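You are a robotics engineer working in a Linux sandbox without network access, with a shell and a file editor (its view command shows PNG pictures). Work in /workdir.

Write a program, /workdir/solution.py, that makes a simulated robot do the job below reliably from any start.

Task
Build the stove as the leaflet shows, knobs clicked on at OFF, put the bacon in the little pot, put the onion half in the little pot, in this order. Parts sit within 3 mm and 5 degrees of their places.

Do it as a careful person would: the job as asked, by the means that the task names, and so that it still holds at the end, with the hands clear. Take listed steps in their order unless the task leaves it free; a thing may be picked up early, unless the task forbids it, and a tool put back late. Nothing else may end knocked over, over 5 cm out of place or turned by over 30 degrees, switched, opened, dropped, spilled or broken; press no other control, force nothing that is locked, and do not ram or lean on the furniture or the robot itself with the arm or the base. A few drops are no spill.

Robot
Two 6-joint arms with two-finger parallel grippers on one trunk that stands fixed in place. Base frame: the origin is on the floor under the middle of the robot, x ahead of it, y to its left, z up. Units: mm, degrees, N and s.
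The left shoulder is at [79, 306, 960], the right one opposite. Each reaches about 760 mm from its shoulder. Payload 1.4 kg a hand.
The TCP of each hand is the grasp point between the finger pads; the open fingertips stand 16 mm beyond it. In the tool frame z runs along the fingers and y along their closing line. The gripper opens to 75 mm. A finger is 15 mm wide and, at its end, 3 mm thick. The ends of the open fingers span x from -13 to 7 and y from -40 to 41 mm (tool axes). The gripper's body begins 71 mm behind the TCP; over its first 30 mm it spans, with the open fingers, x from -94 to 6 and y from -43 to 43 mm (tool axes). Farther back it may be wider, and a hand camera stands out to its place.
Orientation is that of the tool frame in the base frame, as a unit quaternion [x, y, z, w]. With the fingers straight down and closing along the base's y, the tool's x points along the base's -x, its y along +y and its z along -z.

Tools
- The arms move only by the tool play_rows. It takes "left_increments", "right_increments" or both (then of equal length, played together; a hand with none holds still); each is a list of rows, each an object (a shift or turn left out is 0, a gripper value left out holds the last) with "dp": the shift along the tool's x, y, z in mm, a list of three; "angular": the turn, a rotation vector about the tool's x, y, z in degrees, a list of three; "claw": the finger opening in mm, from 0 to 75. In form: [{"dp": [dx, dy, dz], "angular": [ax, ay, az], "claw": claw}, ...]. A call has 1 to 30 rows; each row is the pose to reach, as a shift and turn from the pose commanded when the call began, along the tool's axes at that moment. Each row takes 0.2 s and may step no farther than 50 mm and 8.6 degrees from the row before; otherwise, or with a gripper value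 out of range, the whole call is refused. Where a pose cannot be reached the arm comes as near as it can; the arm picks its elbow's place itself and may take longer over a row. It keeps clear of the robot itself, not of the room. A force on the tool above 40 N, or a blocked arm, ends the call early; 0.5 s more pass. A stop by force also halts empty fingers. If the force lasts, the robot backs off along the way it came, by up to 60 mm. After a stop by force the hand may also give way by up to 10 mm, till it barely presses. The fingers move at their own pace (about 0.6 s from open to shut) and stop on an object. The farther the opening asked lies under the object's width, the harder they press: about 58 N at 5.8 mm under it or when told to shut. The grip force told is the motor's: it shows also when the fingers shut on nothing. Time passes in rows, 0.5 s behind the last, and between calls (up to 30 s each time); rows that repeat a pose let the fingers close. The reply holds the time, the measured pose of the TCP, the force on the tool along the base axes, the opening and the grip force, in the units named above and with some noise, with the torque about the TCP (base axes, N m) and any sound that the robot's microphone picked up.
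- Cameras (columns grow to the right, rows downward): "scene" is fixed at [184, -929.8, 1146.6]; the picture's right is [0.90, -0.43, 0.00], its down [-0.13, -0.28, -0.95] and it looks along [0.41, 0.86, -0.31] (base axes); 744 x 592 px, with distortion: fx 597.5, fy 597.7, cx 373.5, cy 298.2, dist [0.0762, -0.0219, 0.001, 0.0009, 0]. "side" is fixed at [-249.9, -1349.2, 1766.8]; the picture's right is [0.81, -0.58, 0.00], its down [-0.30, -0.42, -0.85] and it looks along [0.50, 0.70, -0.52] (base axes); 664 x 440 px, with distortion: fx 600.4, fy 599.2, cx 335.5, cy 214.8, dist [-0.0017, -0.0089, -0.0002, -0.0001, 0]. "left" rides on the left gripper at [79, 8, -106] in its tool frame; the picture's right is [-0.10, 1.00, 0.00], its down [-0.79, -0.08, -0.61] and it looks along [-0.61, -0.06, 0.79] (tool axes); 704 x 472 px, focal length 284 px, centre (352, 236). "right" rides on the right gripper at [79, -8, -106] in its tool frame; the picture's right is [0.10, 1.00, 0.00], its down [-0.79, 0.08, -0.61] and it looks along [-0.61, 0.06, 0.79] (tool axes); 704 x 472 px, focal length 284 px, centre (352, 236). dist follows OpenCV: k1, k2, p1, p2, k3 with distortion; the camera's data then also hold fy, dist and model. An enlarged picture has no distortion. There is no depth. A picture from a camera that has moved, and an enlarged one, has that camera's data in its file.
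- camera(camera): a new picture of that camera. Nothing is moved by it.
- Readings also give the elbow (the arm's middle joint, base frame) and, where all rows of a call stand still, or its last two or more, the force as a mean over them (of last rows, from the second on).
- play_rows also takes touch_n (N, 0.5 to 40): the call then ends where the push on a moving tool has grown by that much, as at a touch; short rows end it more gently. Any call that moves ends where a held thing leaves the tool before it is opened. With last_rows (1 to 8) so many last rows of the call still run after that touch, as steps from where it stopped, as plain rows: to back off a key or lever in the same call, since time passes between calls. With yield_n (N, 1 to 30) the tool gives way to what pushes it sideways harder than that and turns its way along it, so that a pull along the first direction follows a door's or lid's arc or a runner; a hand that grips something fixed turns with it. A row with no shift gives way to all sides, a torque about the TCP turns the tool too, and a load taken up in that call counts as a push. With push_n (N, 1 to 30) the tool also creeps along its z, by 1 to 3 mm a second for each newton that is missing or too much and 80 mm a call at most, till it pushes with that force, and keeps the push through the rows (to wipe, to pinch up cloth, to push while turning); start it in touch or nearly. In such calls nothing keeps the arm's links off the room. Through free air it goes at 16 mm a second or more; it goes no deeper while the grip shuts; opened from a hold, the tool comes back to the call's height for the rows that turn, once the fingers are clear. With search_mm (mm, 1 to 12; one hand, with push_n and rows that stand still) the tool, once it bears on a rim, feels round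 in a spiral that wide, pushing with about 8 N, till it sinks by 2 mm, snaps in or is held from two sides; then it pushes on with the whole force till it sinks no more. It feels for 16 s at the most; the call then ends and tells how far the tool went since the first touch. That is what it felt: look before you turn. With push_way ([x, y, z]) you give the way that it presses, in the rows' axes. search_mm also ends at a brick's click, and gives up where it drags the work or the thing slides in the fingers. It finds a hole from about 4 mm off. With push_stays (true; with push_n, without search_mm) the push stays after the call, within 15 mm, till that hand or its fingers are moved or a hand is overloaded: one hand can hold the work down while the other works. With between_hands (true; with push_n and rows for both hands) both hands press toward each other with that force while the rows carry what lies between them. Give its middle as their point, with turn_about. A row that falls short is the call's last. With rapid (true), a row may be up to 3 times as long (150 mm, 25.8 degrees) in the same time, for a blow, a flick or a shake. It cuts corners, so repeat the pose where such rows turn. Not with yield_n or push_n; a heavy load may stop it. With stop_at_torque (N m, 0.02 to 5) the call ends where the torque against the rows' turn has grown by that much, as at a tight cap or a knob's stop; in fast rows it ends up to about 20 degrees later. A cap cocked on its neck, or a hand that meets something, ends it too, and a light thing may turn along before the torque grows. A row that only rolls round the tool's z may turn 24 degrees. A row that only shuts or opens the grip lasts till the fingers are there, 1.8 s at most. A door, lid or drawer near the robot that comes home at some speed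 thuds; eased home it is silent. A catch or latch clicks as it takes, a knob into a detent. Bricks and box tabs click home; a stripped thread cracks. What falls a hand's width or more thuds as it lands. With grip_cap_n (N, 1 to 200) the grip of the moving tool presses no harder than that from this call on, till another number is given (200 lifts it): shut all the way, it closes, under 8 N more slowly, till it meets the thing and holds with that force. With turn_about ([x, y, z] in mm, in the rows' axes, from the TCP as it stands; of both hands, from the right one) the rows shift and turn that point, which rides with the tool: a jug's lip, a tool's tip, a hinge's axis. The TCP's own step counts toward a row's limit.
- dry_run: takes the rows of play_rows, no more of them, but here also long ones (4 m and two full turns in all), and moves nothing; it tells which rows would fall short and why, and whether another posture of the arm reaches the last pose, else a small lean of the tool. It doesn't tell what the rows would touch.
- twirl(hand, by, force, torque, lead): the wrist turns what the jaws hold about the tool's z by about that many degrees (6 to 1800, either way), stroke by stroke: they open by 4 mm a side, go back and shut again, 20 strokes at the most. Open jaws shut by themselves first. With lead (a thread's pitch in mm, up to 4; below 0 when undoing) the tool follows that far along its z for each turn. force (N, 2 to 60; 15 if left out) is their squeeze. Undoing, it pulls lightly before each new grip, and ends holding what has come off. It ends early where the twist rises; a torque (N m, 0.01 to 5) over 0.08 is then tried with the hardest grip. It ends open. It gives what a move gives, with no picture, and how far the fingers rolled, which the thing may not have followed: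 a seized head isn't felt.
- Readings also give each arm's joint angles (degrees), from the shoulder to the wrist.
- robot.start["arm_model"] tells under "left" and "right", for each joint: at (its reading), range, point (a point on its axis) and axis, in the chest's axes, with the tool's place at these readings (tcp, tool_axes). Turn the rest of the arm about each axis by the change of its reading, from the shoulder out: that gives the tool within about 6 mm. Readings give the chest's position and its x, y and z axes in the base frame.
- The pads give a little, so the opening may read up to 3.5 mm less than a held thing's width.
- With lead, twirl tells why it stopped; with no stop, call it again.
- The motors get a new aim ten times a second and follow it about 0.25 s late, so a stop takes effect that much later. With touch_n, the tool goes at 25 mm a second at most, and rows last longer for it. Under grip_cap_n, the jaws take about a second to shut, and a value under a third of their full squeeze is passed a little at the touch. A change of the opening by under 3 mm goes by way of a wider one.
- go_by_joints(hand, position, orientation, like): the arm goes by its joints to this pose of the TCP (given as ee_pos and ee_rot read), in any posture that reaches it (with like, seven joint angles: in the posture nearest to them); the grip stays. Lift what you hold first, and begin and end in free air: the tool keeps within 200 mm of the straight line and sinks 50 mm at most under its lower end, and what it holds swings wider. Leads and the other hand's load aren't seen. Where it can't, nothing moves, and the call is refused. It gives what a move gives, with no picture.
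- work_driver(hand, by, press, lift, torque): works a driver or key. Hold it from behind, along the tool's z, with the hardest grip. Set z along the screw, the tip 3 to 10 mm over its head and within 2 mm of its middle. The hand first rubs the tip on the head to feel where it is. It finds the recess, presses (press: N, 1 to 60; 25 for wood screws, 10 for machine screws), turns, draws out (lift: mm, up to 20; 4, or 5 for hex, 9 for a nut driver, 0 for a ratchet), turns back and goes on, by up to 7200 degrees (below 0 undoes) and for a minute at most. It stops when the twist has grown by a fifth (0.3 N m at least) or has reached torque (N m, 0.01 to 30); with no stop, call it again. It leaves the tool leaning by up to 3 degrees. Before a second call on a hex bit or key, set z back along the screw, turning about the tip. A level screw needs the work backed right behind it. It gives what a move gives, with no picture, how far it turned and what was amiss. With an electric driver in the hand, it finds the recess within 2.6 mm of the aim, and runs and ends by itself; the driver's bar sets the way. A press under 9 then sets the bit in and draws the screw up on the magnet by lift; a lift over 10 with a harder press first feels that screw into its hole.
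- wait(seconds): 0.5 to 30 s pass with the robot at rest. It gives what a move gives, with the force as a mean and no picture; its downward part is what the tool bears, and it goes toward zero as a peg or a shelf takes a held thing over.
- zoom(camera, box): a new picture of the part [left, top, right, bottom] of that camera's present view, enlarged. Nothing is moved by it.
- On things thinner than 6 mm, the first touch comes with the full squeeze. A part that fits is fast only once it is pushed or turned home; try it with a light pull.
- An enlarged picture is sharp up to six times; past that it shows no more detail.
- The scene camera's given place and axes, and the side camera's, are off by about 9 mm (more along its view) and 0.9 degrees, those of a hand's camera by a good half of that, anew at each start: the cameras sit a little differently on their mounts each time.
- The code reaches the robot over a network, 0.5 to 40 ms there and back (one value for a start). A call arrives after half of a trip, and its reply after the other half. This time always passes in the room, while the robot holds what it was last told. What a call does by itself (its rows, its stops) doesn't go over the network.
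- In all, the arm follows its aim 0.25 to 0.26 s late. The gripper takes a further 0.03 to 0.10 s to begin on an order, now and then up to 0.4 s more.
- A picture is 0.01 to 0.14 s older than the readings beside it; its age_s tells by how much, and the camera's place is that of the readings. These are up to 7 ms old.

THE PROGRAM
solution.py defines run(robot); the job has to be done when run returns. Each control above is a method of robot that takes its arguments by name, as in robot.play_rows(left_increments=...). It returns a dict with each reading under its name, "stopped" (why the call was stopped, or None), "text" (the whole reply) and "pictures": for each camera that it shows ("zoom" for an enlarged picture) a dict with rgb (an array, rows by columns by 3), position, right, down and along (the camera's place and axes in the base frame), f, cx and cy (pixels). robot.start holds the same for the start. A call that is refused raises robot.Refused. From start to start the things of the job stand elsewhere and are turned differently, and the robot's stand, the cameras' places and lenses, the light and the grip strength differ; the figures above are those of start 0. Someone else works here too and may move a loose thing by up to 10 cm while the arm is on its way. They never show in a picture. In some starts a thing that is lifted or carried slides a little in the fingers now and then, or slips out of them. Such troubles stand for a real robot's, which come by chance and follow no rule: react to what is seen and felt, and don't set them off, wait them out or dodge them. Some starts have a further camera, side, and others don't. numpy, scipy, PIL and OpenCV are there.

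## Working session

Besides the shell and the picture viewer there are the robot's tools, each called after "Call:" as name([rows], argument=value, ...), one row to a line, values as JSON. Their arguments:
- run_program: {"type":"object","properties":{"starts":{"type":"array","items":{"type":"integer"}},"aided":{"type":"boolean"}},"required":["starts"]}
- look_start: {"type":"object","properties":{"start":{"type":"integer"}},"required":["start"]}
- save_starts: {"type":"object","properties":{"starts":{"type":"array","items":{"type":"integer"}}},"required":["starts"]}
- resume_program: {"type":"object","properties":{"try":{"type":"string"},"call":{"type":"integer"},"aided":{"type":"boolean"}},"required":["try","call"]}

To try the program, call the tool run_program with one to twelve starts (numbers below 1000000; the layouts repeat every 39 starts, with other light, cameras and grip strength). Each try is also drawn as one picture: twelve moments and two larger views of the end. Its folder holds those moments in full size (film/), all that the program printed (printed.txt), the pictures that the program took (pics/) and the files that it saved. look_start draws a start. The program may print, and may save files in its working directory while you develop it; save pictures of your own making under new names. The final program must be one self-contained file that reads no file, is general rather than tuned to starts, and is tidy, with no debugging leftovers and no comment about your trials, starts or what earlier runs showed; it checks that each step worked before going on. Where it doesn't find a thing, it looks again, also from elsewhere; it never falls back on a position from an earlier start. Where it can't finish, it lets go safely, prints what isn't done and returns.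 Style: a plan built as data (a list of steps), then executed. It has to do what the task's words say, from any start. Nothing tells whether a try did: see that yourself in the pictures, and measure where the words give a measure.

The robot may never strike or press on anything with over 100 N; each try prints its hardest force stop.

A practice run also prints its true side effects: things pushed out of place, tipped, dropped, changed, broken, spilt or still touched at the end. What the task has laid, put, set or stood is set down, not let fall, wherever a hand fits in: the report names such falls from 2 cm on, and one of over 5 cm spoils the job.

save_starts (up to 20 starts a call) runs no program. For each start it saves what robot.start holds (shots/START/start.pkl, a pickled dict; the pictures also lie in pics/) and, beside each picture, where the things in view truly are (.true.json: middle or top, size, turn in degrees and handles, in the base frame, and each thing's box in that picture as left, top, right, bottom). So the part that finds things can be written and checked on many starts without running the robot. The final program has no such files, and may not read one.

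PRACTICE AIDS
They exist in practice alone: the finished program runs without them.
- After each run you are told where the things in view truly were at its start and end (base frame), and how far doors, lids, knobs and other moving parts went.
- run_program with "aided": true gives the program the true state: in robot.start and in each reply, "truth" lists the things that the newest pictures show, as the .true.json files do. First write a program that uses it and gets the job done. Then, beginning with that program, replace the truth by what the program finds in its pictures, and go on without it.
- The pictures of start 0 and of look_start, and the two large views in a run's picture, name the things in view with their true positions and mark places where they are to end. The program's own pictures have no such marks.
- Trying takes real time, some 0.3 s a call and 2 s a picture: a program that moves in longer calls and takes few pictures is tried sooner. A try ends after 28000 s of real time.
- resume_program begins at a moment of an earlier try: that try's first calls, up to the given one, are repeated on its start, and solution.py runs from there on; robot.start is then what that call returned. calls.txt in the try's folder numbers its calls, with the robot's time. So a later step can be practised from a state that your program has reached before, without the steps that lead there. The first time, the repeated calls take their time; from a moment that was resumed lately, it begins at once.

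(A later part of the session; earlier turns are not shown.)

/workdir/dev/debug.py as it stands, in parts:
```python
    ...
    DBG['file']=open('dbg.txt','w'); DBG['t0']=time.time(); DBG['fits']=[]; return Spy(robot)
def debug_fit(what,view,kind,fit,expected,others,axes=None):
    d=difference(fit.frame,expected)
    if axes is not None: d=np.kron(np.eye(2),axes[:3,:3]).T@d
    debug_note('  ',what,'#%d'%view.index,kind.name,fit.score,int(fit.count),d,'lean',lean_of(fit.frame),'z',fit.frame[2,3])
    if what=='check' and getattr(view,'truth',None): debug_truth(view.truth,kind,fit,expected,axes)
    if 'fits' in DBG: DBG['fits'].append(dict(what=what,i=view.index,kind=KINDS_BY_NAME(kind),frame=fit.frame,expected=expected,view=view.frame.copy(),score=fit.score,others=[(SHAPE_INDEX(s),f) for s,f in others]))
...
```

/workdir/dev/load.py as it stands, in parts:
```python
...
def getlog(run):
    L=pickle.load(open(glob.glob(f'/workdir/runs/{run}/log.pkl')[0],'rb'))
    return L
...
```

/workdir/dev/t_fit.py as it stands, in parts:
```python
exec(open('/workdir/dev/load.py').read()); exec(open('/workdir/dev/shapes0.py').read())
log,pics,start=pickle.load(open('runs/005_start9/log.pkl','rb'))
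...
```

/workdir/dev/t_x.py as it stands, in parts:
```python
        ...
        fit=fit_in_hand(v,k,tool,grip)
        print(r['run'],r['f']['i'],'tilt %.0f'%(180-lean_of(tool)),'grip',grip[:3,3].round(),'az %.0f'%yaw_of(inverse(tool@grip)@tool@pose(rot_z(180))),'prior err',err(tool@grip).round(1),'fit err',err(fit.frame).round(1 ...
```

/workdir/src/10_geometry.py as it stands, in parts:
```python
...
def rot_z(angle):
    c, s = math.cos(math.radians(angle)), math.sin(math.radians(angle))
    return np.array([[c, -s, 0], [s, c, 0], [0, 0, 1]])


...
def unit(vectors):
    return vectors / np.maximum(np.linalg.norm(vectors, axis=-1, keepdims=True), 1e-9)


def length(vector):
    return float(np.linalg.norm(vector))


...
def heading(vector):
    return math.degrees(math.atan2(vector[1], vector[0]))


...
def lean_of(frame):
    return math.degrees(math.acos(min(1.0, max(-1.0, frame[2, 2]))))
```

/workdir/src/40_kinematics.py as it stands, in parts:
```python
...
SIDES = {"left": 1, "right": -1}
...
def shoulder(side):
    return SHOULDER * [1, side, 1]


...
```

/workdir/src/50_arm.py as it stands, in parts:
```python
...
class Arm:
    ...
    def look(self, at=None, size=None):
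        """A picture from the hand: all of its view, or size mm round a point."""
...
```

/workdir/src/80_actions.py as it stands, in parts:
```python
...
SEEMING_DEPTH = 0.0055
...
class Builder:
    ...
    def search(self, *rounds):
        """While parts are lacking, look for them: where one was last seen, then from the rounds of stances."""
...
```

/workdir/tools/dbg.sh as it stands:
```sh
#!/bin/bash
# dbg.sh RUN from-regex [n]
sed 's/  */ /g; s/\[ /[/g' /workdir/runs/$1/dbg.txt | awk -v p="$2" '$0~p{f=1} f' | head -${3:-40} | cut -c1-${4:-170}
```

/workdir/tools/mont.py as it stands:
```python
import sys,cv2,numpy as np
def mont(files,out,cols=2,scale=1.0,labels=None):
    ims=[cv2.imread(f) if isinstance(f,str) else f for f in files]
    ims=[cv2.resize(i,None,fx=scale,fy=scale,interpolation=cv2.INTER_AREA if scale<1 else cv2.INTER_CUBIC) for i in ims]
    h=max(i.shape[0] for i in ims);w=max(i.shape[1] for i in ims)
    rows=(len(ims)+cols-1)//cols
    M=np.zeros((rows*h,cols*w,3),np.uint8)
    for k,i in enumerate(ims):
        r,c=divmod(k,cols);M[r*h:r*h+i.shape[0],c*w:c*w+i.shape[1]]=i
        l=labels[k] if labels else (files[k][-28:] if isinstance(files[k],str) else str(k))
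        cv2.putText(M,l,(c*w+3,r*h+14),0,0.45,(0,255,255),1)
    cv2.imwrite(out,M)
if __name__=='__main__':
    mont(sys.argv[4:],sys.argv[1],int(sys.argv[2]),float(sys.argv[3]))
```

```bash
cd /workdir; cat src/55_scene.py; tools/dbg.sh 028_start2 'STEP put the little pot' 300 200 | grep -v -E "candidate|REPLY|line up" | cut -c1-170 | head -120
```

```text
# ---------------------------------------------------------------- what stands where

ROBOT_BLOCKS = [Block(shift(39), 866, (125, 434), 10)] + [
    Block(pose(None, shoulder(side)), 100, radius=70) for side in SIDES.values()]
WORKTOP = 740.0
FAR = (3000.0, 3000.0)


class Thing:
    """A part: loose, with its pose in the base frame, or built in, with its pose on the stove."""

    def __init__(self, kind, frame):
        self.kind, self.frame = kind, frame


def beside(block, points):
    """How far points lie outside a block's outline, and how high above its top."""
    local = carry(inverse(block.frame), points)
    outside = np.abs(local[..., :2]) - block.half
    distance = np.linalg.norm(np.maximum(outside, 0), axis=-1) + np.minimum(outside.max(-1), 0) - block.radius
    return np.abs(distance) - block.wall if block.wall else distance, local[..., 2] - block.top


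def placed(blocks, frame):
    return [block._replace(frame=frame @ block.frame) for block in blocks]


def gaps(blocks, tools, points, enough=30.0):
    """The gap between each block and points (with their padding) that ride with each of the tool poses."""
    world = points[:, :3] @ tools[:, :3, :3].transpose(0, 2, 1) + tools[:, None, :3, 3]
    result = np.full((len(blocks), len(tools)), enough)
    x, y, z = world.transpose(2, 0, 1).astype(np.float32)
    margin = (points[:, 3] + enough).astype(np.float32)
    for row, block in zip(result, blocks):
        (a, b, c), (cx, cy, cz) = block.frame[:3, 2].tolist(), block.frame[:3, 3].tolist()
        size = math.hypot(*block.half) + block.radius + block.wall + margin + 40 * math.hypot(a, b)
        near = ((np.abs(x - cx) < size) & (np.abs(y - cy) < size)
                & (a * x + b * y + c * z < a * cx + b * cy + c * cz + block.top + margin))
        which, point = np.nonzero(near)
        np.minimum.at(row, which, np.maximum(*beside(block, world[which, point])) - points[point, 3])
    return result


class Scene:
    """All that the robot knows of the table."""

    def __init__(self, calibration):
        self.calibration, self.boards, self.loose, self.built = calibration, [], [], []

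    @property
    def stove(self):
        return self.calibration.stove

    @property
    def table(self):
        return self.stove[2, 3] - STOVE_HEIGHT

    @property
    def pot(self):
        return next(thing for thing in self.built if thing.kind is POT)

    def things(self, *without):
        """Kind and pose in the base frame of each part."""
        return ([(thing.kind, thing.frame) for thing in self.loose if thing not in without]
                + [(thing.kind, self.stove @ thing.frame) for thing in self.built if thing not in without])

    def build_in(self, thing, seat):
        self.loose.remove(thing)
        self.built.append(thing)
        thing.frame = seat

    def lacking(self, name=None):
        """How many parts, or how many of that name, are not known."""
        known = [kind.name for kind, _ in self.things()]
        return sum(number - known.count(kinds[0].name) for kinds, number in PARTS if name in (None, kinds[0].name))

    def taken(self, kind, frame):
        """Whether a known part is in the way of one that would lie there."""
        return any(length((place - frame)[:2, 3]) < 0.82 * (other.radius + kind.radius) for other, place in self.things())

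    def bodies(self, *without):
        return [(kind.shape, frame) for kind, frame in self.things(*without)]

    def extent(self):
        """Two corners of the part of the table that the stove and the boards take up."""
        corners = np.vstack([carry(self.stove, rectangle(*STOVE_HALF, 0))]
                            + [carry(board, rectangle(*BOARD_HALF, 0)) for board in self.boards])
        return corners.min(0)[:2], corners.max(0)[:2]

    def blocks(self, without=None):
        """All obstacles. The hand stays in front of the leaflet and the clutter, and near the boards."""
        low, high = self.extent()
        blocks = ROBOT_BLOCKS + placed(STOVE_BLOCKS, self.stove) + [
            Block(HOME, self.table, FAR),
            Block(pose(rot_y(-63), (high[0] + 25, 0, self.table)), 0, FAR),
            Block(pose(rot_x(90), (0, high[1] + 170, 0)), 0, FAR),
            Block(pose(rot_x(-90), (0, low[1] - 300, 0)), 0, FAR)]
        for board in self.boards:
            blocks += placed(BOARD_BLOCKS, board)
        for kind, frame in self.things(without):
            blocks += placed(kind.blocks, frame)
        return blocks

    def ledges(self):
        """The level faces over the table on which a part may lie: the boards, the stove and what is built on it."""
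        built = [Block(self.stove @ thing.frame, POT_FLOOR if thing.kind is POT else thing.kind.height,
                       radius=thing.kind.radius) for thing in self.built if thing.kind.name not in FOOD]
        return [BOARD_BLOCKS[0]._replace(frame=at) for at in self.boards] + placed(STOVE_BLOCKS, self.stove) + built

    def grounded(self, places):
        """Points on the surface at these places (x, y)."""
        points = np.concatenate([places, np.full_like(places[..., :1], self.table)], -1)
        for ledge in self.ledges():
            points[..., 2] = np.where(beside(ledge, points)[0] < 0, ledge.frame[2, 3] + ledge.top, points[..., 2])
        return points

    def rests(self, kind, place, yaw):
        """The poses in which a part may lie about there: flat, or leaning on a board's edge."""
        round_about = self.grounded(place[:2] + np.vstack([circle(11, 0), 0 * UP])[:, :2])
        frames = [pose(rot_z(yaw), (*place[:2], level)) for level in np.unique(round_about[:, 2])]
        for ledge in self.ledges()[:len(self.boards)]:
            distance, *steps = beside(ledge, np.r_[place[:2], 0] + np.eye(4, 3, -1)[:3])[0]
            outward = unit(np.r_[np.array(steps) - distance, 0])
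            profile = kind.shape.edges[:, :3] @ np.c_[outward @ rot_z(yaw), UP]
            extent = -profile[profile[:, 1] < BOARD_HEIGHT - 1, 0].min()
            for lean in range(3, 40) if -8 < distance < extent + 3 else ():
                away, height = (profile @ rot_z(lean)[:2, :2]).T
                if (height[away < -np.clip(distance, 2, extent - 3)] - height.min() > BOARD_HEIGHT - 0.3).all():
                    rotation = turn(np.cross(UP, outward) * lean) @ rot_z(yaw)
                    frames.append(pose(rotation, (*place[:2], self.table - height.min())))
                    break
        return frames

    def free_spots(self, thing):
        """Flat places between and on the boards where a part can be set down for a while."""
        low, high = self.extent()
        radius = thing.kind.radius
        spots = self.grounded(floor_grid(low + [radius - 35, radius], high - radius, 30).reshape(-1, 2))
        rim = self.grounded(spots[:, None, :2] + circle(radius + 6, 0)[:, :2])
        free = (np.ptp(rim[..., 2], axis=1) < 1) & (spots[:, 2] < self.table + 2 * BOARD_HEIGHT)
        for block in self.blocks(thing):
            distance, height = beside(block, spots)
            free &= (distance > radius + (14 if thing.kind is not POT else 26)) | (height > -1) | (
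                (height > -BOARD_HEIGHT - 1) & (distance > radius + 6))
        return spots[free]


STEP put the little pot on the right support 831.48
 leg little pot left 6.67 tilt 37.00 final True [46.48 60.25 57.1 25.69 95.01 6.42] [-10.95 -2.48 128.68 26.42 64.49 -38.92]
 inspect #72 little pot 0.67 278 [2.44 2.19 -0.7 0.06 0.66 1.27] lean 0.29 z 757.04
 leg little pot left 4.32 tilt 37.00 final True [46.15 60.75 56.1 26.8 95.22 7.42] [-10.95 -2.48 128.68 26.42 64.49 -38.92]
 take miss [-0.66 0. -0.94 0.04 0.08 0.11]
 gripped 4.90 3.50 60.90 [-0.74 -0.21 -1.09 -0.23 0.33 0.04]
TROUBLE the left arm did not get there: stopped in row 1 (left hand): the arm was blocked; the commanded pose is now the measured one
STEP put the little pot on the right support 864.28
 leg little pot left 6.87 tilt 37.00 final True [56.53 64.38 48.92 29.98 92.42 3.73] [5.9 -19.74 142.07 29.38 65.21 -37.03]
 inspect #73 little pot 0.36 174 [-9.98 34.03 -1.78 0.33 -0.75 1.49] lean 1.04 z 755.25
TROUBLE the little pot is not where it was
TROUBLE the left arm did not get there: stopped in row 1 (left hand): the arm was blocked; the commanded pose is now the measured one
STEP put the little pot on the right support 876.14
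 leg little pot left 4.18 tilt 28.00 final True [55.05 61.55 50.89 39.74 88.89 -1.46] [8.78 -13.82 134.87 38.92 70.04 -42.01]
 inspect #76 little pot 0.63 255 [0.29 -0.1 -2.15 0.09 -0.67 0.49] lean 0.85 z 755.43
 leg little pot left 3.76 tilt 28.00 final True [55.33 61.45 51.81 38.61 89.79 -1.06] [8.78 -13.82 134.87 38.92 70.04 -42.01]
 take miss [-1.62 1.47 -6.29 0.6 0.5 0.12]
 take miss [-0.25 1.4 -2.49 0.51 0.03 0.3 ]
 take miss [0.95 -1.77 2.56 -0.36 -0.32 0.11]
 gripped 5.00 3.50 60.10 [-1.45 0.86 -2. 0.17 0.25 0.06]
TROUBLE the left arm did not get there: stopped in row 1 (left hand): the arm was blocked; the commanded pose is now the measured one
STEP put the little pot on the right support 926.38
 leg little pot left 7.34 tilt 22.00 final True [52.99 62.01 48.82 50.28 78.36 -31.53] [3.51 -7.06 127.66 56.15 67.88 -80.26]
 inspect #77 little pot 0.65 211 [-24.88 12.15 2.22 0.59 1.77 -4.38] lean 1.35 z 757.64
 leg little pot left 5.67 tilt 16.00 final True [54.22 61.49 47.94 59.66 78.7 -40.31] [6.56 -5.96 126.33 57.96 73.68 -82.67]
 inspect #78 little pot 0.64 255 [0.09 1.63 0.16 0.11 2.01 -178.82] lean 1.08 z 757.80
 leg little pot left 6.70 tilt 16.00 final True [55.19 59.16 53.03 54.1 81.5 -33.5 ] [7.85 -6.42 126.75 56.22 74.01 -76.13]
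 take miss [-0.84 -0.21 -0.77 0.12 0.02 0.23]
 gripped 3.80 3.50 59.90 [-1.14 -0.18 -1.28 0.2 0.03 0.4 ]
 kept/slid 0.59 240.10 0.58 242.04 1.00
 in hand #79 little pot 0.59 240 [2.93 -3.56 4.83 4.09 0.02 -0.35] lean 4.43 z 864.36
 stove 0.45 236.38 [-1.53 -1.22 0.15 0.51 1.2 -0.49]
 lowered [0.24 -0.41 1.31 -0.1 -0.26 0.16] (-2.00 1.50 -6.00)
 stove 0.53 1102.66 [1.24 0.49 -0.28 0.17 0.11 -0.08]
 check #80 little pot 0.63 296 [0.49 -1.7 -0.73 -1.09 -0.37 0.26] lean 1.15 z 848.43
 TRUE little pot [-0.54 -2.23] z 870.00 yaw 0.00 tilt 0
STEP put the bacon in the little pot 973.36
 leg bacon left 11.38 tilt 44.00 final True [69.28 70.63 46.81 23.85 67.74 -26.05] [6.41 -10.46 147.75 -0.69 87.19 -2.49]
 inspect #81 bacon 0.68 177 [6.53 -1.66 -6.09 -0.5 0.72 0.98] lean 0.28 z 745.70
 leg bacon left 9.56 tilt 44.00 final True [68.6 72.15 45.5 23.13 67.26 -25.22] [6.41 -10.46 147.75 -0.69 87.19 -2.49]
 take miss [-0.21 1.09 -1.82 0.3 0.02 0.19]
 take miss [0.15 0.32 -0.99 0.11 -0.12 0.11]
 gripped 28.60 30.00 10.60 [0.76 -1.24 -0.03 -0.33 -0.29 0.1 ]
 kept/slid 0.70 93.80 0.73 113.79 1.30
 in hand #82 bacon 0.73 113 [-12.93 -0.45 14.08 0.02 10.14 -0.86] lean 10.25 z 926.11
 stove 0.51 398.69 [-1.5 -0.67 -0.73 -0.24 0.09 -0.11]
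 lowered [9.21 -2.3 11.15 -0.28 -2.81 -0.36] (-1.20 1.80 3.60)
 lowered [11.97 -1.58 9.5 -0.4 -3.23 -0.11] (-0.40 0.60 5.80)
 kept/slid 0.72 116.02 0.83 102.59 1.09
 in hand #83 bacon 0.72 116 [-0.17 -0.1 0.23 0.21 -0.01 0.25] lean 3.03 z 925.90
 stove 0.50 309.04 [-1.55 -0.2 1.63 -0.56 0.32 -0.37]
 lowered [10.56 -2.69 12.83 -0.46 -2.81 -0.43] (-0.80 0.90 4.60)
 lowered [14.23 -1.28 12.79 -0.64 -3.97 -0.01] (0.00 0.30 6.70)
 kept/slid 0.71 113.55 0.73 115.29 1.06
 in hand #84 bacon 0.71 113 [-0.14 -0.14 0.17 0.07 0.01 0.15] lean 3.87 z 926.97
 stove 0.55 290.41 [-1.2 -0.37 1.4 -0.44 0.01 -0.33]
 lowered [11.19 -2.06 13.43 -0.53 -2.84 -0.14] (-1.10 1.60 5.00)
 lowered [14.99 -1.78 13.6 -0.56 -4.16 -0.01] (-0.90 0.30 6.60)
 kept/slid 0.74 113.83 0.77 116.72 1.09
 in hand #85 bacon 0.74 113 [-0.12 0.06 0.17 -0.16 0.02 0.03] lean 4.05 z 927.48
 stove 0.55 293.76 [-1.4 0.33 1.58 -0.33 0.09 -0.21]
 lowered [10.73 -1.91 12.19 -0.47 -2.94 -0.13] (-0.60 1.40 4.90)
 lowered [13.54 -0.6 12.03 -0.7 -3.9 0.24] (-0.50 0.90 6.30)
 kept/slid 0.72 116.46 0.76 122.18 1.14
 in hand #86 bacon 0.72 116 [-0.1 0.04 0.15 0.01 0. -0.09] lean 3.95 z 926.56
 stove 0.56 282.98 [-1.25 0.03 1.5 -0.29 0.03 -0.3 ]
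 lowered [11.16 -2.98 13.27 -0.28 -3.3 -0.41] (-1.30 1.20 4.80)
 lowered [14.31 -1.96 12.85 -0.52 -4.09 -0.05] (-1.10 0.70 5.90)
 kept/slid 0.74 116.42 0.78 118.44 1.10
 in hand #87 bacon 0.74 116 [-0.1 0.03 0.16 -0.01 -0.02 0.12] lean 4.14 z 927.46
 stove 0.57 292.54 [-0.87 0.2 1.35 -0.29 -0.02 -0.19]
 lowered [12.09 -1.6 13.5 -0.38 -3.3 -0.19] (-1.20 2.20 3.80)
 lowered [14.19 -1.47 13.03 -0.44 -3.95 -0.07] (-1.00 1.30 7.60)
TROUBLE the bacon does not go down on its place
 lowered [1.07 -4.03 9.85 -1.26 0.01 -0.02] (-1.60 5.10 4.80)
 lowered [0.49 -4.29 9.49 -1.31 0.14 -0.14] (-2.50 7.80 3.60)
TROUBLE the left arm did not get there: stopped in row 1 (left hand): the arm was blocked; the commanded pose is now the measured one
TROUBLE the left arm did not get there: stopped in row 1 (left hand): the arm was blocked; the commanded pose is now the measured one
STEP put the bacon in the little pot 1155.52
 leg bacon left 12.16 tilt 44.00 final True [68.47 71.29 45.15 22.98 66.79 -25.21] [16.76 -4.57 140.08 11.46 119.9 37.53]
 inspect #88 bacon 0.69 177 [5.84 19.02 -9.74 1.12 0.06 -0.16] lean 0.33 z 746.95
 leg bacon left 9.73 tilt 41.00 final True [67.77 71.02 45.68 27.08 67.86 -27.33] [15.39 -3.52 137.55 15.02 117.35 37.5 ]
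 take miss [-0.15 4.72 -9.31 1.16 -0.05 0.05]
 take miss [-0.11 0.07 -2.33 -0.18 -0.13 -0.39]
TROUBLE the left arm did not get there: stopped in row 1 (left hand): the arm was blocked; the commanded pose is now the measured one
STEP put the bacon in the little pot 1177.88
 leg bacon left 17.76 tilt 41.00 final True [67.77 71.02 45.68 27.08 67.86 -27.33] [15.39 -3.52 137.55 15.02 117.35 37.5 ]
 inspect #89 bacon 0.75 187 [-0.33 -0.45 -0.03 0.04 -0.03 0.27] lean 0.33 z 746.93
 leg bacon left 17.81 tilt 41.00 final True [67.87 71.05 45.62 27.04 68.12 -27.04] [15.39 -3.52 137.55 15.02 117.35 37.5 ]
TROUBLE the left arm did not get there: out of reach
TROUBLE the left arm did not get there: stopped in row 1 (left hand): the arm was blocked; the commanded pose is now the measured one
STEP put the bacon in the little pot 1202.80
 leg bacon right 17.47 tilt 10.00 final False [-2.78 25.66 131. 33.81 88.5 9.23] [43.12 44.84 92.67 52.77 87.03 13.01]
 inspect #90 bacon 0.79 226 [5.89 8.17 -1.67 -0.01 0.03 -0.28] lean 0.30 z 745.25
 leg bacon right 17.27 tilt 10.00 final False [-1.11 25.42 129.3 35.72 88.16 11.16] [43.11 43.95 92.31 54.02 87.03 13. ]
 take miss [3.85 -0.15 0.36 0.07 -0.47 -0.33]
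 take miss [-0.53 -0.07 -0.49 0.09 0.82 -0.33]
 gripped 35.90 38.00 9.90 [-0.84 -0.05 -0.31 0.09 1.02 -0.34]
 kept/slid 0.77 135.21 0.78 130.30 0.98
 in hand #91 bacon 0.77 135 [-1. 0.97 0.59 -1.58 0.23 -0.57] lean 1.78 z 778.58
 stove 0.74 61.98 [4.34 -0.79 0.95 0.05 0.2 0.07]
 lowered [0.71 -0.49 -1.13 0.02 0.7 -0.75] (-4.20 -1.00 0.30)
STEP put the bacon in the little pot 1248.57
 leg bacon left 6.51 tilt 0.00 final True [58.62 54.48 69.18 56.23 89.58 -2.33] [6.26 13.76 112.83 53.82 89.7 -4.05]
 inspect #92 bacon 0.77 201 [0.15 -4.45 -3.89 0.65 0.08 -0.95] lean 0.65 z 753.40
 leg bacon left 4.45 tilt 0.00 final True [59.09 56.53 66.3 57.65 89.85 -2.81] [6.26 13.76 112.83 53.82 89.7 -4.05]
 take miss [-1.59 3.35 -4.22 0.74 0.07 0. ]
 take miss [2.26 -1.94 1.21 -0.61 -0.99 -0.01]
 take miss [-3.56 5.62 -3.99 1.19 0.54 0.01]
 gripped 28.70 30.00 8.90 [1.66 -2.18 2.89 -0.78 -0.83 -0.04]
 kept/slid 0.84 128.42 0.85 137.05 1.08
 in hand #93 bacon 0.84 128 [-0.73 -0.15 0.74 -0.5 -1.12 -0.96] lean 1.11 z 925.21
 stove 0.57 891.12 [1.21 -0.27 -0.29 0.22 -0.08 -0.02]
 lowered [1.01 -0.55 -1.72 -0.23 0.22 0.01] (-1.20 0.80 1.40)
 stove 0.54 1052.07 [1.06 0.39 0.75 0.29 0.02 -0.15]
 check #94 bacon 0.59 0 [0.18 -1.07 9.43 -6.71 -15.49 -0.75] lean 16.88 z 861.12
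STEP put the onion half in the little pot 1307.71
 leg onion half left 14.09 tilt 41.00 final True [63.23 62.69 61.45 14.81 85.05 -4.95] [-2.39 -2.24 135.65 19.05 58.35 -44.48]
 inspect #95 onion half 0.62 96 [10.74 5.63 -4.58 -0.56 -0.34 -0. ] lean 0.74 z 754.68
 leg onion half left 15.04 tilt 41.00 final True [61.96 62.44 62.97 12.99 84.25 -5.94] [-2.38 -1.6 136.36 17.71 58.35 -44.47]
```

```bash
cd /workdir; tools/dbg.sh 028_start2 'STEP put the little pot' 400 400 | grep -E "REPLY|STEP|gripped|TROUBLE" | sed 's/the commanded pose is now the measured one//g; s/(left hand)//g' | cut -c1-250 | head -70; sed -n 1,5p runs/028_start2/calls.txt | cut -c1-300; tools/dbg.sh 028_start2 'STEP' 400 400 | grep -E "REPLY|TROUBLE" | head -8 | cut -c1-200
```

```text
STEP put the little pot on the right support 831.48
 gripped 4.90 3.50 60.90 [-0.74 -0.21 -1.09 -0.23 0.33 0.04]
 REPLY stopped in row 17 : the arm was blocked;  (stopped in row 17 : the arm was blocked; ) (stops so far)
 REPLY stopped in row 1 : the arm was blocked;  (stopped in row 1 : the arm was blocked; ) (stops so far)
TROUBLE the left arm did not get there: stopped in row 1 : the arm was blocked; 
 REPLY stopped in row 21 : the arm was blocked;  (stopped in row 21 : the arm was blocked; ) (stops so far)
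 REPLY stopped in row 4 : the arm was blocked;  (stopped in row 4 : the arm was blocked; ) (stops so far)
 REPLY stopped in row 1 : the arm was blocked;  (stopped in row 1 : the arm was blocked; ) (stops so far)
 REPLY stopped in row 5 : the arm was blocked;  (stopped in row 5 : the arm was blocked; ) (stops so far)
 REPLY stopped in row 1 : the arm was blocked;  (stopped in row 1 : the arm was blocked; ) (stops so far)
 REPLY stopped in row 6 : the arm was blocked;  (stopped in row 6 : the arm was blocked; ) (stops so far)
 REPLY stopped in row 1 : the arm was blocked;  (stopped in row 1 : the arm was blocked; ) (stops so far)
STEP put the little pot on the right support 864.28
TROUBLE the little pot is not where it was
 REPLY stopped in row 5 : the arm was blocked;  (stopped in row 5 : the arm was blocked; ) (stops so far)
 REPLY stopped in row 1 : the arm was blocked;  (stopped in row 1 : the arm was blocked; ) (stops so far)
TROUBLE the left arm did not get there: stopped in row 1 : the arm was blocked; 
 REPLY stopped in row 6 : the arm was blocked;  (stopped in row 6 : the arm was blocked; ) (stops so far)
STEP put the little pot on the right support 876.14
 gripped 5.00 3.50 60.10 [-1.45 0.86 -2. 0.17 0.25 0.06]
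 REPLY stopped in row 17 : the arm was blocked;  (stopped in row 17 : the arm was blocked; ) (stops so far)
 REPLY stopped in row 1 : the arm was blocked;  (stopped in row 1 : the arm was blocked; ) (stops so far)
TROUBLE the left arm did not get there: stopped in row 1 : the arm was blocked; 
 REPLY stopped in row 21 : the arm was blocked;  (stopped in row 21 : the arm was blocked; ) (stops so far)
 REPLY stopped in row 5 : the arm was blocked;  (stopped in row 5 : the arm was blocked; ) (stops so far)
 REPLY stopped in row 1 : the arm was blocked;  (stopped in row 1 : the arm was blocked; ) (stops so far)
 REPLY stopped in row 5 : the arm was blocked;  (stopped in row 5 : the arm was blocked; ) (stops so far)
 REPLY stopped in row 1 : the arm was blocked;  (stopped in row 1 : the arm was blocked; ) (stops so far)
 REPLY stopped in row 5 : the arm was blocked;  (stopped in row 5 : the arm was blocked; ) (stops so far)
 REPLY stopped in row 1 : the arm was blocked;  (stopped in row 1 : the arm was blocked; ) (stops so far)
STEP put the little pot on the right support 926.38
 gripped 3.80 3.50 59.90 [-1.14 -0.18 -1.28 0.2 0.03 0.4 ]
STEP put the bacon in the little pot 973.36
 gripped 28.60 30.00 10.60 [0.76 -1.24 -0.03 -0.33 -0.29 0.1 ]
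TROUBLE the bacon does not go down on its place
 REPLY stopped in row 10 : the arm was blocked;  (stopped in row 10 : the arm was blocked; ) (stops so far)
 REPLY stopped in row 1 : the arm was blocked;  (stopped in row 1 : the arm was blocked; ) (stops so far)
 REPLY stopped in row 6 : the arm was blocked;  (stopped in row 6 : the arm was blocked; ) (stops so far)
 REPLY stopped in row 1 : the arm was blocked;  (stopped in row 1 : the arm was blocked; ) (stops so far)
TROUBLE the left arm did not get there: stopped in row 1 : the arm was blocked; 
 REPLY stopped in row 6 : the arm was blocked;  (stopped in row 6 : the arm was blocked; ) (stops so far)
 REPLY stopped in row 1 : the arm was blocked;  (stopped in row 1 : the arm was blocked; ) (stops so far)
TROUBLE the left arm did not get there: stopped in row 1 : the arm was blocked; 
STEP put the bacon in the little pot 1155.52
 REPLY stopped in row 2 : the arm was blocked;  (stopped in row 2 : the arm was blocked; ) (stops so far)
 REPLY stopped in row 1 : the arm was blocked;  (stopped in row 1 : the arm was blocked; ) (stops so far)
TROUBLE the left arm did not get there: stopped in row 1 : the arm was blocked; 
 REPLY stopped in row 6 : the arm was blocked;  (stopped in row 6 : the arm was blocked; ) (stops so far)
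STEP put the bacon in the little pot 1177.88
 REPLY None (left hand out of reach, approached as far as the arm can: row 8 (row 8: the arm would meet the robot's body; short by 7.0 mm and 0.0 degrees)) (stops so far)
TROUBLE the left arm did not get there: out of reach
 REPLY stopped in row 6 : the arm was blocked;  (stopped in row 6 : the arm was blocked; ) (stops so far)
 REPLY stopped in row 1 : the arm was blocked;  (stopped in row 1 : the arm was blocked; ) (stops so far)
TROUBLE the left arm did not get there: stopped in row 1 : the arm was blocked; 
STEP put the bacon in the little pot 1202.80
 gripped 35.90 38.00 9.90 [-0.84 -0.05 -0.31 0.09 1.02 -0.34]
STEP put the bacon in the little pot 1248.57
 gripped 28.70 30.00 8.90 [1.66 -2.18 2.89 -0.78 -0.83 -0.04]
STEP put the onion half in the little pot 1307.71
 REPLY stopped in row 2 : the arm was blocked;  (stopped in row 2 : the arm was blocked; ) (stops so far)
 REPLY stopped in row 1 : the arm was blocked;  (stopped in row 1 : the arm was blocked; ) (stops so far)
TROUBLE the left arm did not get there: stopped in row 1 : the arm was blocked; 
 REPLY stopped in row 6 : the arm was blocked;  (stopped in row 6 : the arm was blocked; ) (stops so far)
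 REPLY stopped in row 1 : the arm was blocked;  (stopped in row 1 : the arm was blocked; ) (stops so far)
TROUBLE the left arm did not get there: stopped in row 1 : the arm was blocked; 
 REPLY stopped in row 6 : the arm was blocked;  (stopped in row 6 : the arm was blocked; ) (stops so far)
 REPLY stopped in row 1 : the arm was blocked;  (stopped in row 1 : the arm was blocked; ) (stops so far)
TROUBLE the left arm did not get there: stopped in row 1 : the arm was blocked; 
STEP put the onion half in the little pot 1342.50
 REPLY stopped in row 2 : the arm was blocked;  (stopped in row 2 : the arm was blocked; ) (stops so far)
1 1.1 s go_by_joints
2 2.3 s go_by_joints
3 4.2 s play_rows
4 4.2 s camera
5 6.4 s play_rows
 REPLY None (heard: snap) (heard)
 REPLY None (left hand out of reach, approached as far as the arm can: row 3 (row 3: the arm would meet the robot's body; short by 6.0 mm and 2.0 degrees)) ()
TROUBLE the left arm did not get there: out of reach
 REPLY None (heard: snap) (heard)
TROUBLE the black cover does not sit right
TROUBLE the black cover does not sit right
TROUBLE the black cover does not sit right
 REPLY stopped in row 11 (left hand): the held thing left the tool; the commanded pose is now the measured one (stopped in row 11 (left hand): the held thing left the tool; the commanded pose is now t
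```

View /workdir/runs/028_start2/film.png

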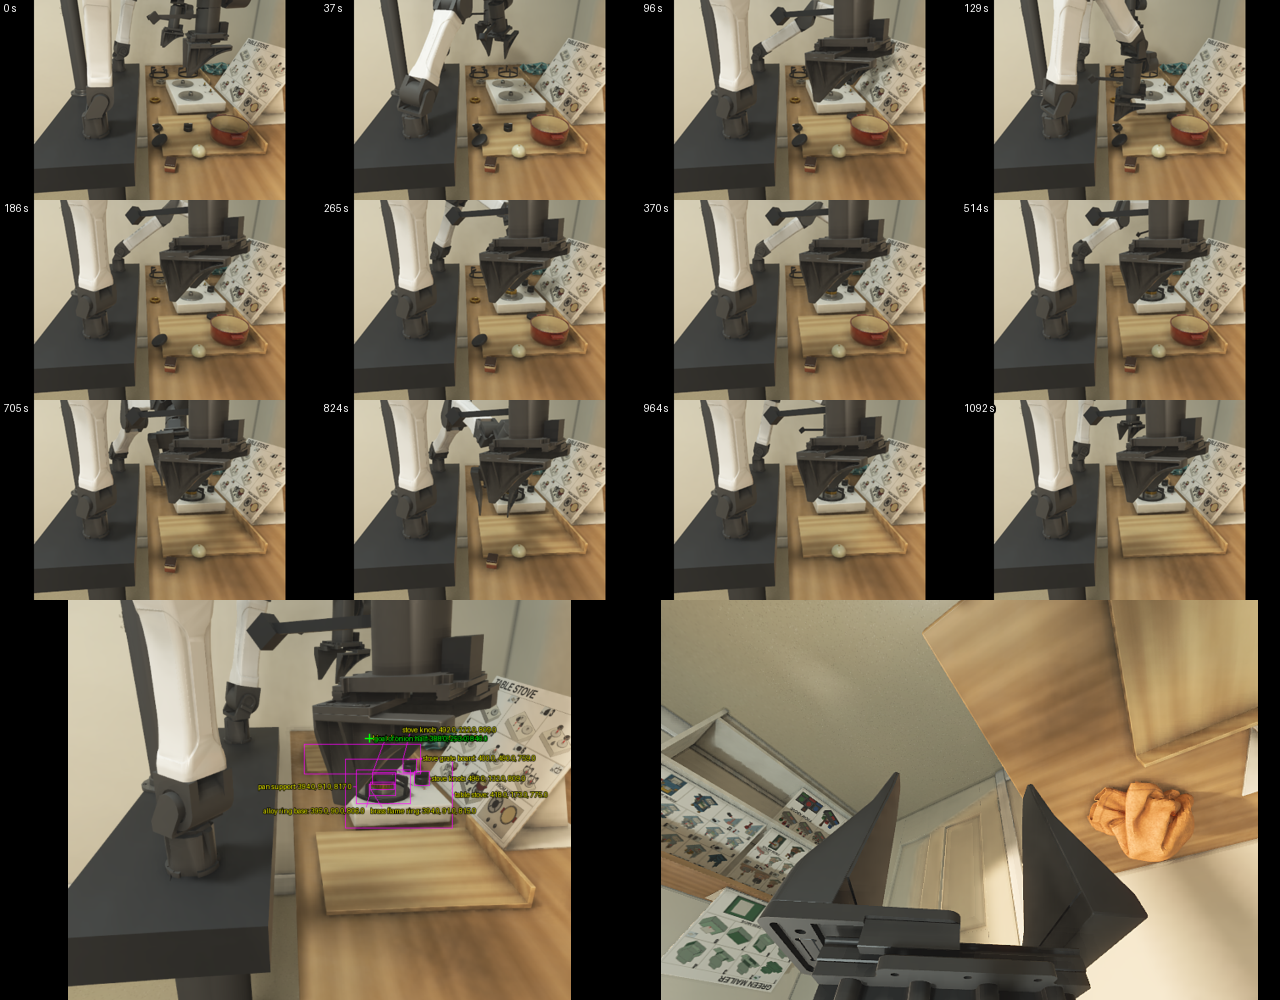

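```bash
cd /workdir; export OMP_NUM_THREADS=1 OPENBLAS_NUM_THREADS=1; ls -la runs/*_start2/log.pkl; tools/dbg.sh 028_start2 'STEP' 400 600 | grep -E "REPLY" | sed -n 5,8p | cut -c1-600; tail -c 600 runs/028_start2/calls.txt; grep -c . runs/028_start2/calls.txt; awk 'NR>=335 && NR<=400' runs/028_start2/calls.txt | tr '\n' ';' | cut -c1-2500
```

```text
-rw-r--r-- 1 agent agent   382568 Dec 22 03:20 runs/004_start2/log.pkl
-rw-r--r-- 1 agent agent 10547772 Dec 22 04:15 runs/009_start2/log.pkl
-rw-r--r-- 1 agent agent 28377441 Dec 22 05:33 runs/017_start2/log.pkl
-rw-r--r-- 1 agent agent 16464966 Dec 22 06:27 runs/024_start2/log.pkl
-rw-r--r-- 1 agent agent 19570488 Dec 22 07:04 runs/025_start2/log.pkl
 REPLY stopped in row 17 (left hand): the arm was blocked; the commanded pose is now the measured one (stopped in row 17 (left hand): the arm was blocked; the commanded pose is now the measured one) (stops so far)
 REPLY stopped in row 1 (left hand): the arm was blocked; the commanded pose is now the measured one (stopped in row 1 (left hand): the arm was blocked; the commanded pose is now the measured one) (stops so far)
 REPLY stopped in row 21 (left hand): the arm was blocked; the commanded pose is now the measured one (stopped in row 21 (left hand): the arm was blocked; the commanded pose is now the measured one) (stops so far)
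 REPLY stopped in row 4 (left hand): the arm was blocked; the commanded pose is now the measured one (stopped in row 4 (left hand): the arm was blocked; the commanded pose is now the measured one) (stops so far)
32.1 s play_rows
524 1034.3 s play_rows
525 1035.5 s play_rows
526 1036.3 s play_rows
527 1038.5 s play_rows
528 1039.4 s play_rows
529 1040.2 s go_by_joints
530 1049.0 s play_rows
531 1049.0 s zoom
532 1055.0 s play_rows
533 1056.4 s play_rows
534 1058.9 s play_rows
535 1063.1 s play_rows
536 1067.2 s play_rows
537 1067.2 s camera
538 1070.5 s play_rows
539 1071.4 s play_rows
540 1075.1 s play_rows
541 1075.8 s play_rows
542 1076.6 s play_rows
543 1079.5 s play_rows
544 1080.5 s play_rows
545 1084.2 s play_rows
546 1084.2 s zoom
547 1087.7 s play_rows
548 1087.7 s zoom
549 1092.4 s play_rows
549
335 616.2 s camera;336 622.2 s play_rows;337 622.2 s zoom;338 625.9 s play_rows;339 626.8 s play_rows;340 627.9 s play_rows;341 628.8 s play_rows;342 629.8 s play_rows;343 634.2 s play_rows;344 635.5 s play_rows;345 637.0 s play_rows;346 642.3 s play_rows;347 643.0 s play_rows;348 645.0 s play_rows;349 646.2 s play_rows;350 648.3 s play_rows;351 649.5 s play_rows;352 651.5 s play_rows;353 652.8 s play_rows;354 654.0 s play_rows;355 655.7 s play_rows;356 656.5 s go_by_joints;357 660.5 s play_rows;358 660.5 s zoom;359 665.0 s play_rows;360 665.0 s zoom;361 668.8 s play_rows;362 669.7 s play_rows;363 673.5 s play_rows;364 677.3 s play_rows;365 677.4 s camera;366 680.8 s play_rows;367 681.8 s play_rows;368 682.7 s play_rows;369 683.6 s play_rows;370 684.5 s play_rows;371 686.1 s play_rows;372 686.8 s play_rows;373 687.7 s play_rows;374 690.3 s play_rows;375 691.2 s play_rows;376 695.8 s play_rows;377 695.8 s zoom;378 705.1 s play_rows;379 709.3 s play_rows;380 709.3 s zoom;381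 715.7 s play_rows;382 716.6 s play_rows;383 718.7 s play_rows;384 723.1 s play_rows;385 727.4 s play_rows;386 727.5 s camera;387 731.3 s play_rows;388 735.2 s play_rows;389 737.2 s play_rows;390 739.1 s play_rows;391 739.1 s camera;392 741.6 s play_rows;393 742.5 s play_rows;394 746.4 s play_rows;395 748.6 s play_rows;396 750.3 s play_rows;397 750.3 s camera;398 752.5 s play_rows;399 756.6 s play_rows;400 758.8 s play_rows;
```

```bash
cd /workdir; cat > tools/potacc.py <<'E'
import glob,re,sys
import numpy as np
num=r'-?\d+\.?\d*'
for f in sorted(sum((glob.glob(f'/workdir/runs/{p}/dbg.txt') for p in sys.argv[1:]),[])):
    lines=open(f).read().splitlines(); low=None; food=False
    for i,l in enumerate(lines):
        if 'lowered' in l: low=[float(x) for x in re.findall(num,l)][:3]
        if 'leg little pot' in l: leg=l
        if re.search(r'check #\d+ little pot',l) and i+1<len(lines) and 'TRUE' in lines[i+1]:
            m=[float(x) for x in re.findall(num,l[l.index('['):])]; t=[float(x) for x in re.findall(num,lines[i+1][lines[i+1].index('['):])]
            print(f.split('/')[-2],leg.split()[3],'low',low[:2],'meas %.1f %.1f z %.1f yaw %.1f'%(m[0],m[1],m[2],m[5]),'true %.1f %.1f yaw %.0f'%(t[0],t[1],t[3]),'|t| %.1f'%np.hypot(*t[:2]),'err %.1f %.1f'%(m[0]-t[0],m[1]-t[1]))
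E
python tools/potacc.py '027*' '028*'; grep -c "" /dev/null; for r in runs/028*; do echo $r; grep TROUBLE $r/dbg.txt | cut -c1-70 | sort | uniq -c; done
```

```text
027_start3 left low [-1.14, 0.45] meas 0.1 0.4 z -0.3 yaw 0.4 true -0.5 0.6 yaw 0 |t| 0.8 err 0.6 -0.1
027_start3 left low [1.27, -0.7] meas 0.1 0.5 z -0.3 yaw 0.2 true -0.5 0.6 yaw 0 |t| 0.8 err 0.6 -0.1
027_start4 left low [0.78, -0.01] meas 0.5 0.8 z 0.1 yaw 0.6 true 0.0 0.0 yaw 0 |t| 0.0 err 0.5 0.8
027_start4 left low [-0.09, 0.21] meas 0.5 0.7 z 0.2 yaw 0.8 true -0.0 0.0 yaw 1 |t| 0.0 err 0.5 0.7
027_start7 right low [-0.66, -0.79] meas 0.2 0.5 z -0.5 yaw -0.2 true 1.0 0.0 yaw 0 |t| 1.0 err -0.8 0.5
027_start7 right low [-0.27, 0.91] meas 0.5 0.2 z 0.3 yaw -0.2 true 1.0 0.0 yaw 0 |t| 1.0 err -0.5 0.2
027_start8 right low [1.18, -2.23] meas -2.2 2.0 z 0.2 yaw -0.5 true -2.2 1.1 yaw -1 |t| 2.5 err 0.0 1.0
027_start8 right low [1.18, -2.23] meas -2.2 1.7 z 0.4 yaw -0.1 true -2.2 1.1 yaw -1 |t| 2.5 err 0.0 0.7
027_start8 right low [1.18, -2.23] meas -2.4 1.7 z 0.1 yaw -0.2 true -2.2 1.1 yaw -1 |t| 2.5 err -0.2 0.6
027_start8 left low [0.21, 0.19] meas 0.1 -1.4 z -0.3 yaw 1.0 true 0.0 -1.8 yaw 0 |t| 1.8 err 0.1 0.4
027_start8 left low [0.21, 0.19] meas 1.4 -2.0 z 0.6 yaw 0.6 true 0.0 -1.8 yaw 0 |t| 1.8 err 1.4 -0.3
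027_start8 left low [-0.33, -0.24] meas 0.8 -1.6 z -0.0 yaw 0.7 true 0.0 -1.8 yaw 0 |t| 1.8 err 0.8 0.1
027_start9 right low [1.85, -3.66] meas 2.6 4.0 z -0.6 yaw -179.0 true 3.0 4.0 yaw 1 |t| 5.0 err -0.4 -0.0
027_start9 right low [1.85, -3.66] meas 3.4 3.8 z 0.1 yaw 0.6 true 3.0 4.0 yaw 1 |t| 5.0 err 0.4 -0.2
027_start9 left low [-0.89, 0.51] meas -1.3 -2.3 z -0.1 yaw 179.9 true -2.0 -2.0 yaw 0 |t| 2.8 err 0.7 -0.3
027_start9 left low [-0.89, 0.51] meas -1.7 -2.4 z -0.0 yaw -179.3 true -2.0 -2.0 yaw 0 |t| 2.8 err 0.3 -0.4
027_start9 left low [-0.46, -0.18] meas 0.6 0.6 z -0.2 yaw -0.4 true 0.0 1.0 yaw 0 |t| 1.0 err 0.6 -0.4
027_start9 left low [-0.86, -0.42] meas -1.0 0.3 z -0.6 yaw 178.8 true -1.0 -0.0 yaw -1 |t| 1.0 err -0.0 0.3
028_start0 right low [0.86, 0.95] meas -2.1 3.0 z 0.4 yaw -2.1 true -1.9 1.2 yaw -2 |t| 2.3 err -0.1 1.8
028_start0 right low [0.86, 0.95] meas -1.6 3.9 z -0.1 yaw -1.6 true -1.9 1.2 yaw -2 |t| 2.3 err 0.3 2.7
028_start0 right low [0.86, 0.95] meas -2.0 1.8 z 0.5 yaw -2.2 true -1.9 1.2 yaw -2 |t| 2.3 err -0.1 0.6
028_start10 right low [0.09, 0.66] meas -2.0 0.7 z -0.3 yaw -1.4 true -1.0 1.0 yaw -1 |t| 1.4 err -1.0 -0.3
028_start10 right low [-0.81, 0.44] meas -1.4 0.5 z -0.4 yaw -1.1 true -1.0 1.0 yaw -1 |t| 1.4 err -0.4 -0.5
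028_start10 right low [-0.81, 0.44] meas -1.9 0.7 z -0.2 yaw -0.3 true -1.0 1.0 yaw -1 |t| 1.4 err -0.9 -0.3
028_start12 right low [-0.68, 0.02] meas -0.4 -1.9 z -0.1 yaw -0.2 true 0.0 -2.0 yaw 0 |t| 2.0 err -0.4 0.1
028_start12 right low [-0.68, 0.02] meas -0.2 -1.8 z 0.1 yaw 179.5 true 0.0 -2.0 yaw 0 |t| 2.0 err -0.2 0.2
028_start12 right low [-0.68, 0.02] meas 0.6 -2.2 z 0.9 yaw -0.5 true 0.0 -2.0 yaw 0 |t| 2.0 err 0.6 -0.2
028_start12 left low [-2.3, 0.93] meas 0.2 -1.3 z 0.5 yaw 1.2 true 1.0 -2.0 yaw 1 |t| 2.2 err -0.8 0.7
028_start12 left low [-2.3, 0.93] meas 0.3 -1.5 z 0.3 yaw 1.6 true 1.0 -2.0 yaw 1 |t| 2.2 err -0.7 0.5
028_start12 left low [0.63, 3.01] meas -0.0 -1.2 z -0.6 yaw 1.1 true 1.0 -2.0 yaw 1 |t| 2.2 err -1.0 0.8
028_start12 left low [0.63, 3.01] meas 0.5 -1.1 z -0.0 yaw -179.2 true 1.0 -2.0 yaw 1 |t| 2.2 err -0.5 0.9
028_start13 right low [-0.35, -0.4] meas 1.9 -0.2 z 1.7 yaw -0.6 true 2.6 -2.5 yaw 0 |t| 3.6 err -0.7 2.4
028_start13 right low [-0.35, -0.4] meas 2.6 -0.5 z 1.3 yaw -0.5 true 2.6 -2.5 yaw 0 |t| 3.6 err 0.1 2.0
028_start13 right low [1.6, -0.64] meas 2.9 -0.8 z 0.8 yaw 179.8 true 2.6 -2.5 yaw 0 |t| 3.6 err 0.3 1.7
028_start13 right low [1.6, -0.64] meas 3.5 -0.8 z 0.9 yaw 0.7 true 2.6 -2.5 yaw 0 |t| 3.6 err 0.9 1.8
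028_start13 right low [1.6, -0.64] meas 2.8 -0.8 z 0.7 yaw -0.5 true 2.6 -2.5 yaw 0 |t| 3.6 err 0.2 1.7
028_start13 left low [1.13, 0.51] meas 0.9 -1.4 z 0.7 yaw -179.9 true 0.6 -2.6 yaw 0 |t| 2.6 err 0.4 1.2
028_start2 left low [0.24, -0.41] meas 0.5 -1.7 z -0.7 yaw 0.3 true -0.5 -2.2 yaw 0 |t| 2.3 err 1.0 0.5
028_start2 left low [0.81, 0.31] meas 0.5 -1.3 z -0.1 yaw 0.4 true -0.5 -2.2 yaw 0 |t| 2.3 err 1.0 0.9
0
runs/028_start0
      1 TROUBLE the little pot cannot be carried to its place from where it se
      1 TROUBLE the little pot does not sit right
runs/028_start10
runs/028_start11
      1 TROUBLE the little pot is not where it was
      2 TROUBLE the right arm did not get there: stopped in row 1 (right hand)
runs/028_start12
      1 TROUBLE the left arm did not get there: stopped in row 9 (left hand): 
      1 TROUBLE the little pot does not sit right
      1 TROUBLE the stove is not where it was
runs/028_start13
      1 TROUBLE the alloy base is not where it was
      1 TROUBLE the little pot does not sit right
runs/028_start2
      1 TROUBLE the bacon does not go down on its place
      3 TROUBLE the black cover does not sit right
      2 TROUBLE the left arm did not get there: out of reach
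     13 TROUBLE the left arm did not get there: stopped in row 1 (left hand): 
      1 TROUBLE the left arm did not get there: stopped in row 11 (left hand):
      1 TROUBLE the little pot is not where it was
```

```bash
cd /workdir; export OMP_NUM_THREADS=1 OPENBLAS_NUM_THREADS=1; cat > dev/t_potbias.py <<'E'
exec(open('/workdir/dev/load.py').read())
num=r'-?\d+\.?\d*'
def nums(l): return np.array([float(x) for x in re.findall(num,l[l.index('['):])])
for run in sorted(sum(([r.split('/')[-2] for r in glob.glob(f'/workdir/runs/{p}/log.pkl')] for p in sys.argv[1:]),[])):
    L=getlog(run); N=L['notes']; fits={(f['what'],f['i']):f for f in L['fits']}; state=None
    for k,l in enumerate(N):
        if l.startswith('STEP'): state=None
        if m:=re.search(r'in hand #(\d+) little pot',l):
            f=fits['in hand',int(m[1])]; look=L['looks'][int(m[1])]
            aside=-0.6*state['miss'] if state and 'miss' in state else np.zeros(2)
            state=dict(f=f,tool=look['tool'],h=look['h'],aside=aside,n=0,lean=lean_of(f['frame']))
        if state and 'lowered' in l:
            v=nums(l)
            if state['n']==0: state['miss']=v[:2]
            state['last']=v[:6]; state['n']+=1
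        if state and 'miss' in state and (m:=re.search(r'check #(\d+) little pot',l)):
            c=fits['check',int(m[1])]; d=(c['frame']-c['expected'])[:2,3]; sight=c['frame'][:3,3]-c['view'][:3,3]
            d=d-(sight*length(sight)/L['looks'][int(m[1])]['pic']['f']*SEEMING_DEPTH)[:2]
            u=unit((state['tool'][:3,3]-state['f']['frame'][:3,3])*[1,1,0])[:2]; r=unit((c['frame'][:3,3]-shoulder(SIDES[state['h']]))*[1,1,0])[:2]
            a=unit(state['tool'][:3,2]*[1,1,0])[:2]; a=unit(a-u*(a@u))
            est=state['aside']+state['last'][:2]; e=d-est
            t=nums(N[k+1])[:2] if 'TRUE' in N[k+1] else np.zeros(2)
            # stove axes from measured pair
            ms=nums(l)[:2]; raw=(c['frame']-c['expected'])[:2,3]; ang=heading(raw)-heading(ms); tb=rot_z(ang)[:2,:2]@t
            up=state['f']['frame'][:2,2]
            print(run[1:].replace('_start','s'),state['h'][0],'tilt %.0f'%(180-lean_of(state['tool'])),'dist %.0f'%length((c['frame'][:2,3]-shoulder(SIDES[state['h']])[:2])),'lean u,a %.1f %.1f'%(np.degrees(up@u),np.degrees(up@a)),'z %.1f'%state['last'][2],'| shift u %.1f a %.1f'%(e@u,e@a),'| true shift u %.1f a %.1f'%((tb-est)@u,(tb-est)@a),'| a.r %.2f'%(a@r),'u.r %.2f'%(u@r)); state=None
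E
python dev/t_potbias.py '025*' '027*' '028*'
```

```text
25s1 r tilt 41 dist 620 lean u,a -3.5 0.1 z -1.7 | shift u -1.4 a 0.3 | true shift u -0.9 a 3.1 | a.r 0.90 u.r -0.44
25s16 r tilt 27 dist 536 lean u,a -3.2 1.5 z 1.0 | shift u -0.8 a 0.1 | true shift u -0.7 a 0.1 | a.r 0.98 u.r -0.21
25s5 l tilt 15 dist 513 lean u,a -2.5 1.0 z -0.3 | shift u 0.7 a -0.6 | true shift u -0.4 a 1.2 | a.r 0.86 u.r -0.50
25s6 r tilt 46 dist 646 lean u,a -5.6 0.1 z -1.2 | shift u 0.3 a -0.3 | true shift u -0.1 a 0.2 | a.r 0.76 u.r -0.65
27s3 l tilt 43 dist 505 lean u,a -3.4 1.0 z -0.0 | shift u -0.4 a 1.0 | true shift u -1.2 a 1.3 | a.r 0.88 u.r -0.48
27s4 l tilt 32 dist 575 lean u,a -4.5 0.4 z -0.3 | shift u 0.7 a 0.0 | true shift u 0.7 a -0.2 | a.r 0.54 u.r -0.84
27s7 r tilt 40 dist 606 lean u,a -3.1 0.8 z -1.4 | shift u -0.3 a 0.4 | true shift u -0.6 a 0.3 | a.r 0.98 u.r -0.17
27s8 r tilt 31 dist 572 lean u,a -2.1 1.6 z 0.1 | shift u 0.7 a -0.0 | true shift u -0.2 a 1.4 | a.r 0.97 u.r -0.25
27s8 l tilt 0 dist 378 lean u,a -2.9 0.9 z 1.5 | shift u 1.2 a -0.8 | true shift u 1.5 a -0.4 | a.r 0.98 u.r -0.21
27s9 r tilt 32 dist 564 lean u,a -3.7 1.7 z -0.4 | shift u -0.6 a 1.6 | true shift u -1.0 a 2.0 | a.r 0.99 u.r -0.11
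27s9 l tilt 21 dist 516 lean u,a -2.9 1.1 z -0.2 | shift u 0.6 a -2.1 | true shift u -0.2 a -1.9 | a.r 0.95 u.r -0.31
27s9 l tilt 21 dist 520 lean u,a -2.4 1.3 z -0.2 | shift u -0.3 a 0.4 | true shift u -1.1 a 0.9 | a.r 0.97 u.r -0.24
28s0 r tilt 51 dist 686 lean u,a -3.7 0.9 z -1.0 | shift u -0.4 a 1.3 | true shift u 0.4 a 1.0 | a.r 0.90 u.r -0.43
28s10 r tilt 36 dist 597 lean u,a -4.5 0.3 z -1.3 | shift u 0.1 a 0.7 | true shift u -0.7 a 0.6 | a.r 0.93 u.r -0.36
28s12 r tilt 32 dist 560 lean u,a -3.3 1.0 z 0.8 | shift u 1.2 a -1.3 | true shift u 0.9 a -1.0 | a.r 0.99 u.r -0.11
28s12 l tilt 22 dist 521 lean u,a -0.5 0.6 z -0.7 | shift u 0.7 a -0.2 | true shift u 1.5 a 0.5 | a.r 0.95 u.r -0.30
28s13 r tilt 37 dist 598 lean u,a -3.2 -0.4 z -1.2 | shift u 0.1 a 1.6 | true shift u -2.6 a 3.2 | a.r 0.84 u.r -0.55
28s13 l tilt 7 dist 419 lean u,a -2.1 0.4 z 0.3 | shift u 0.4 a -0.4 | true shift u 0.8 a 1.2 | a.r 0.95 u.r 0.31
```

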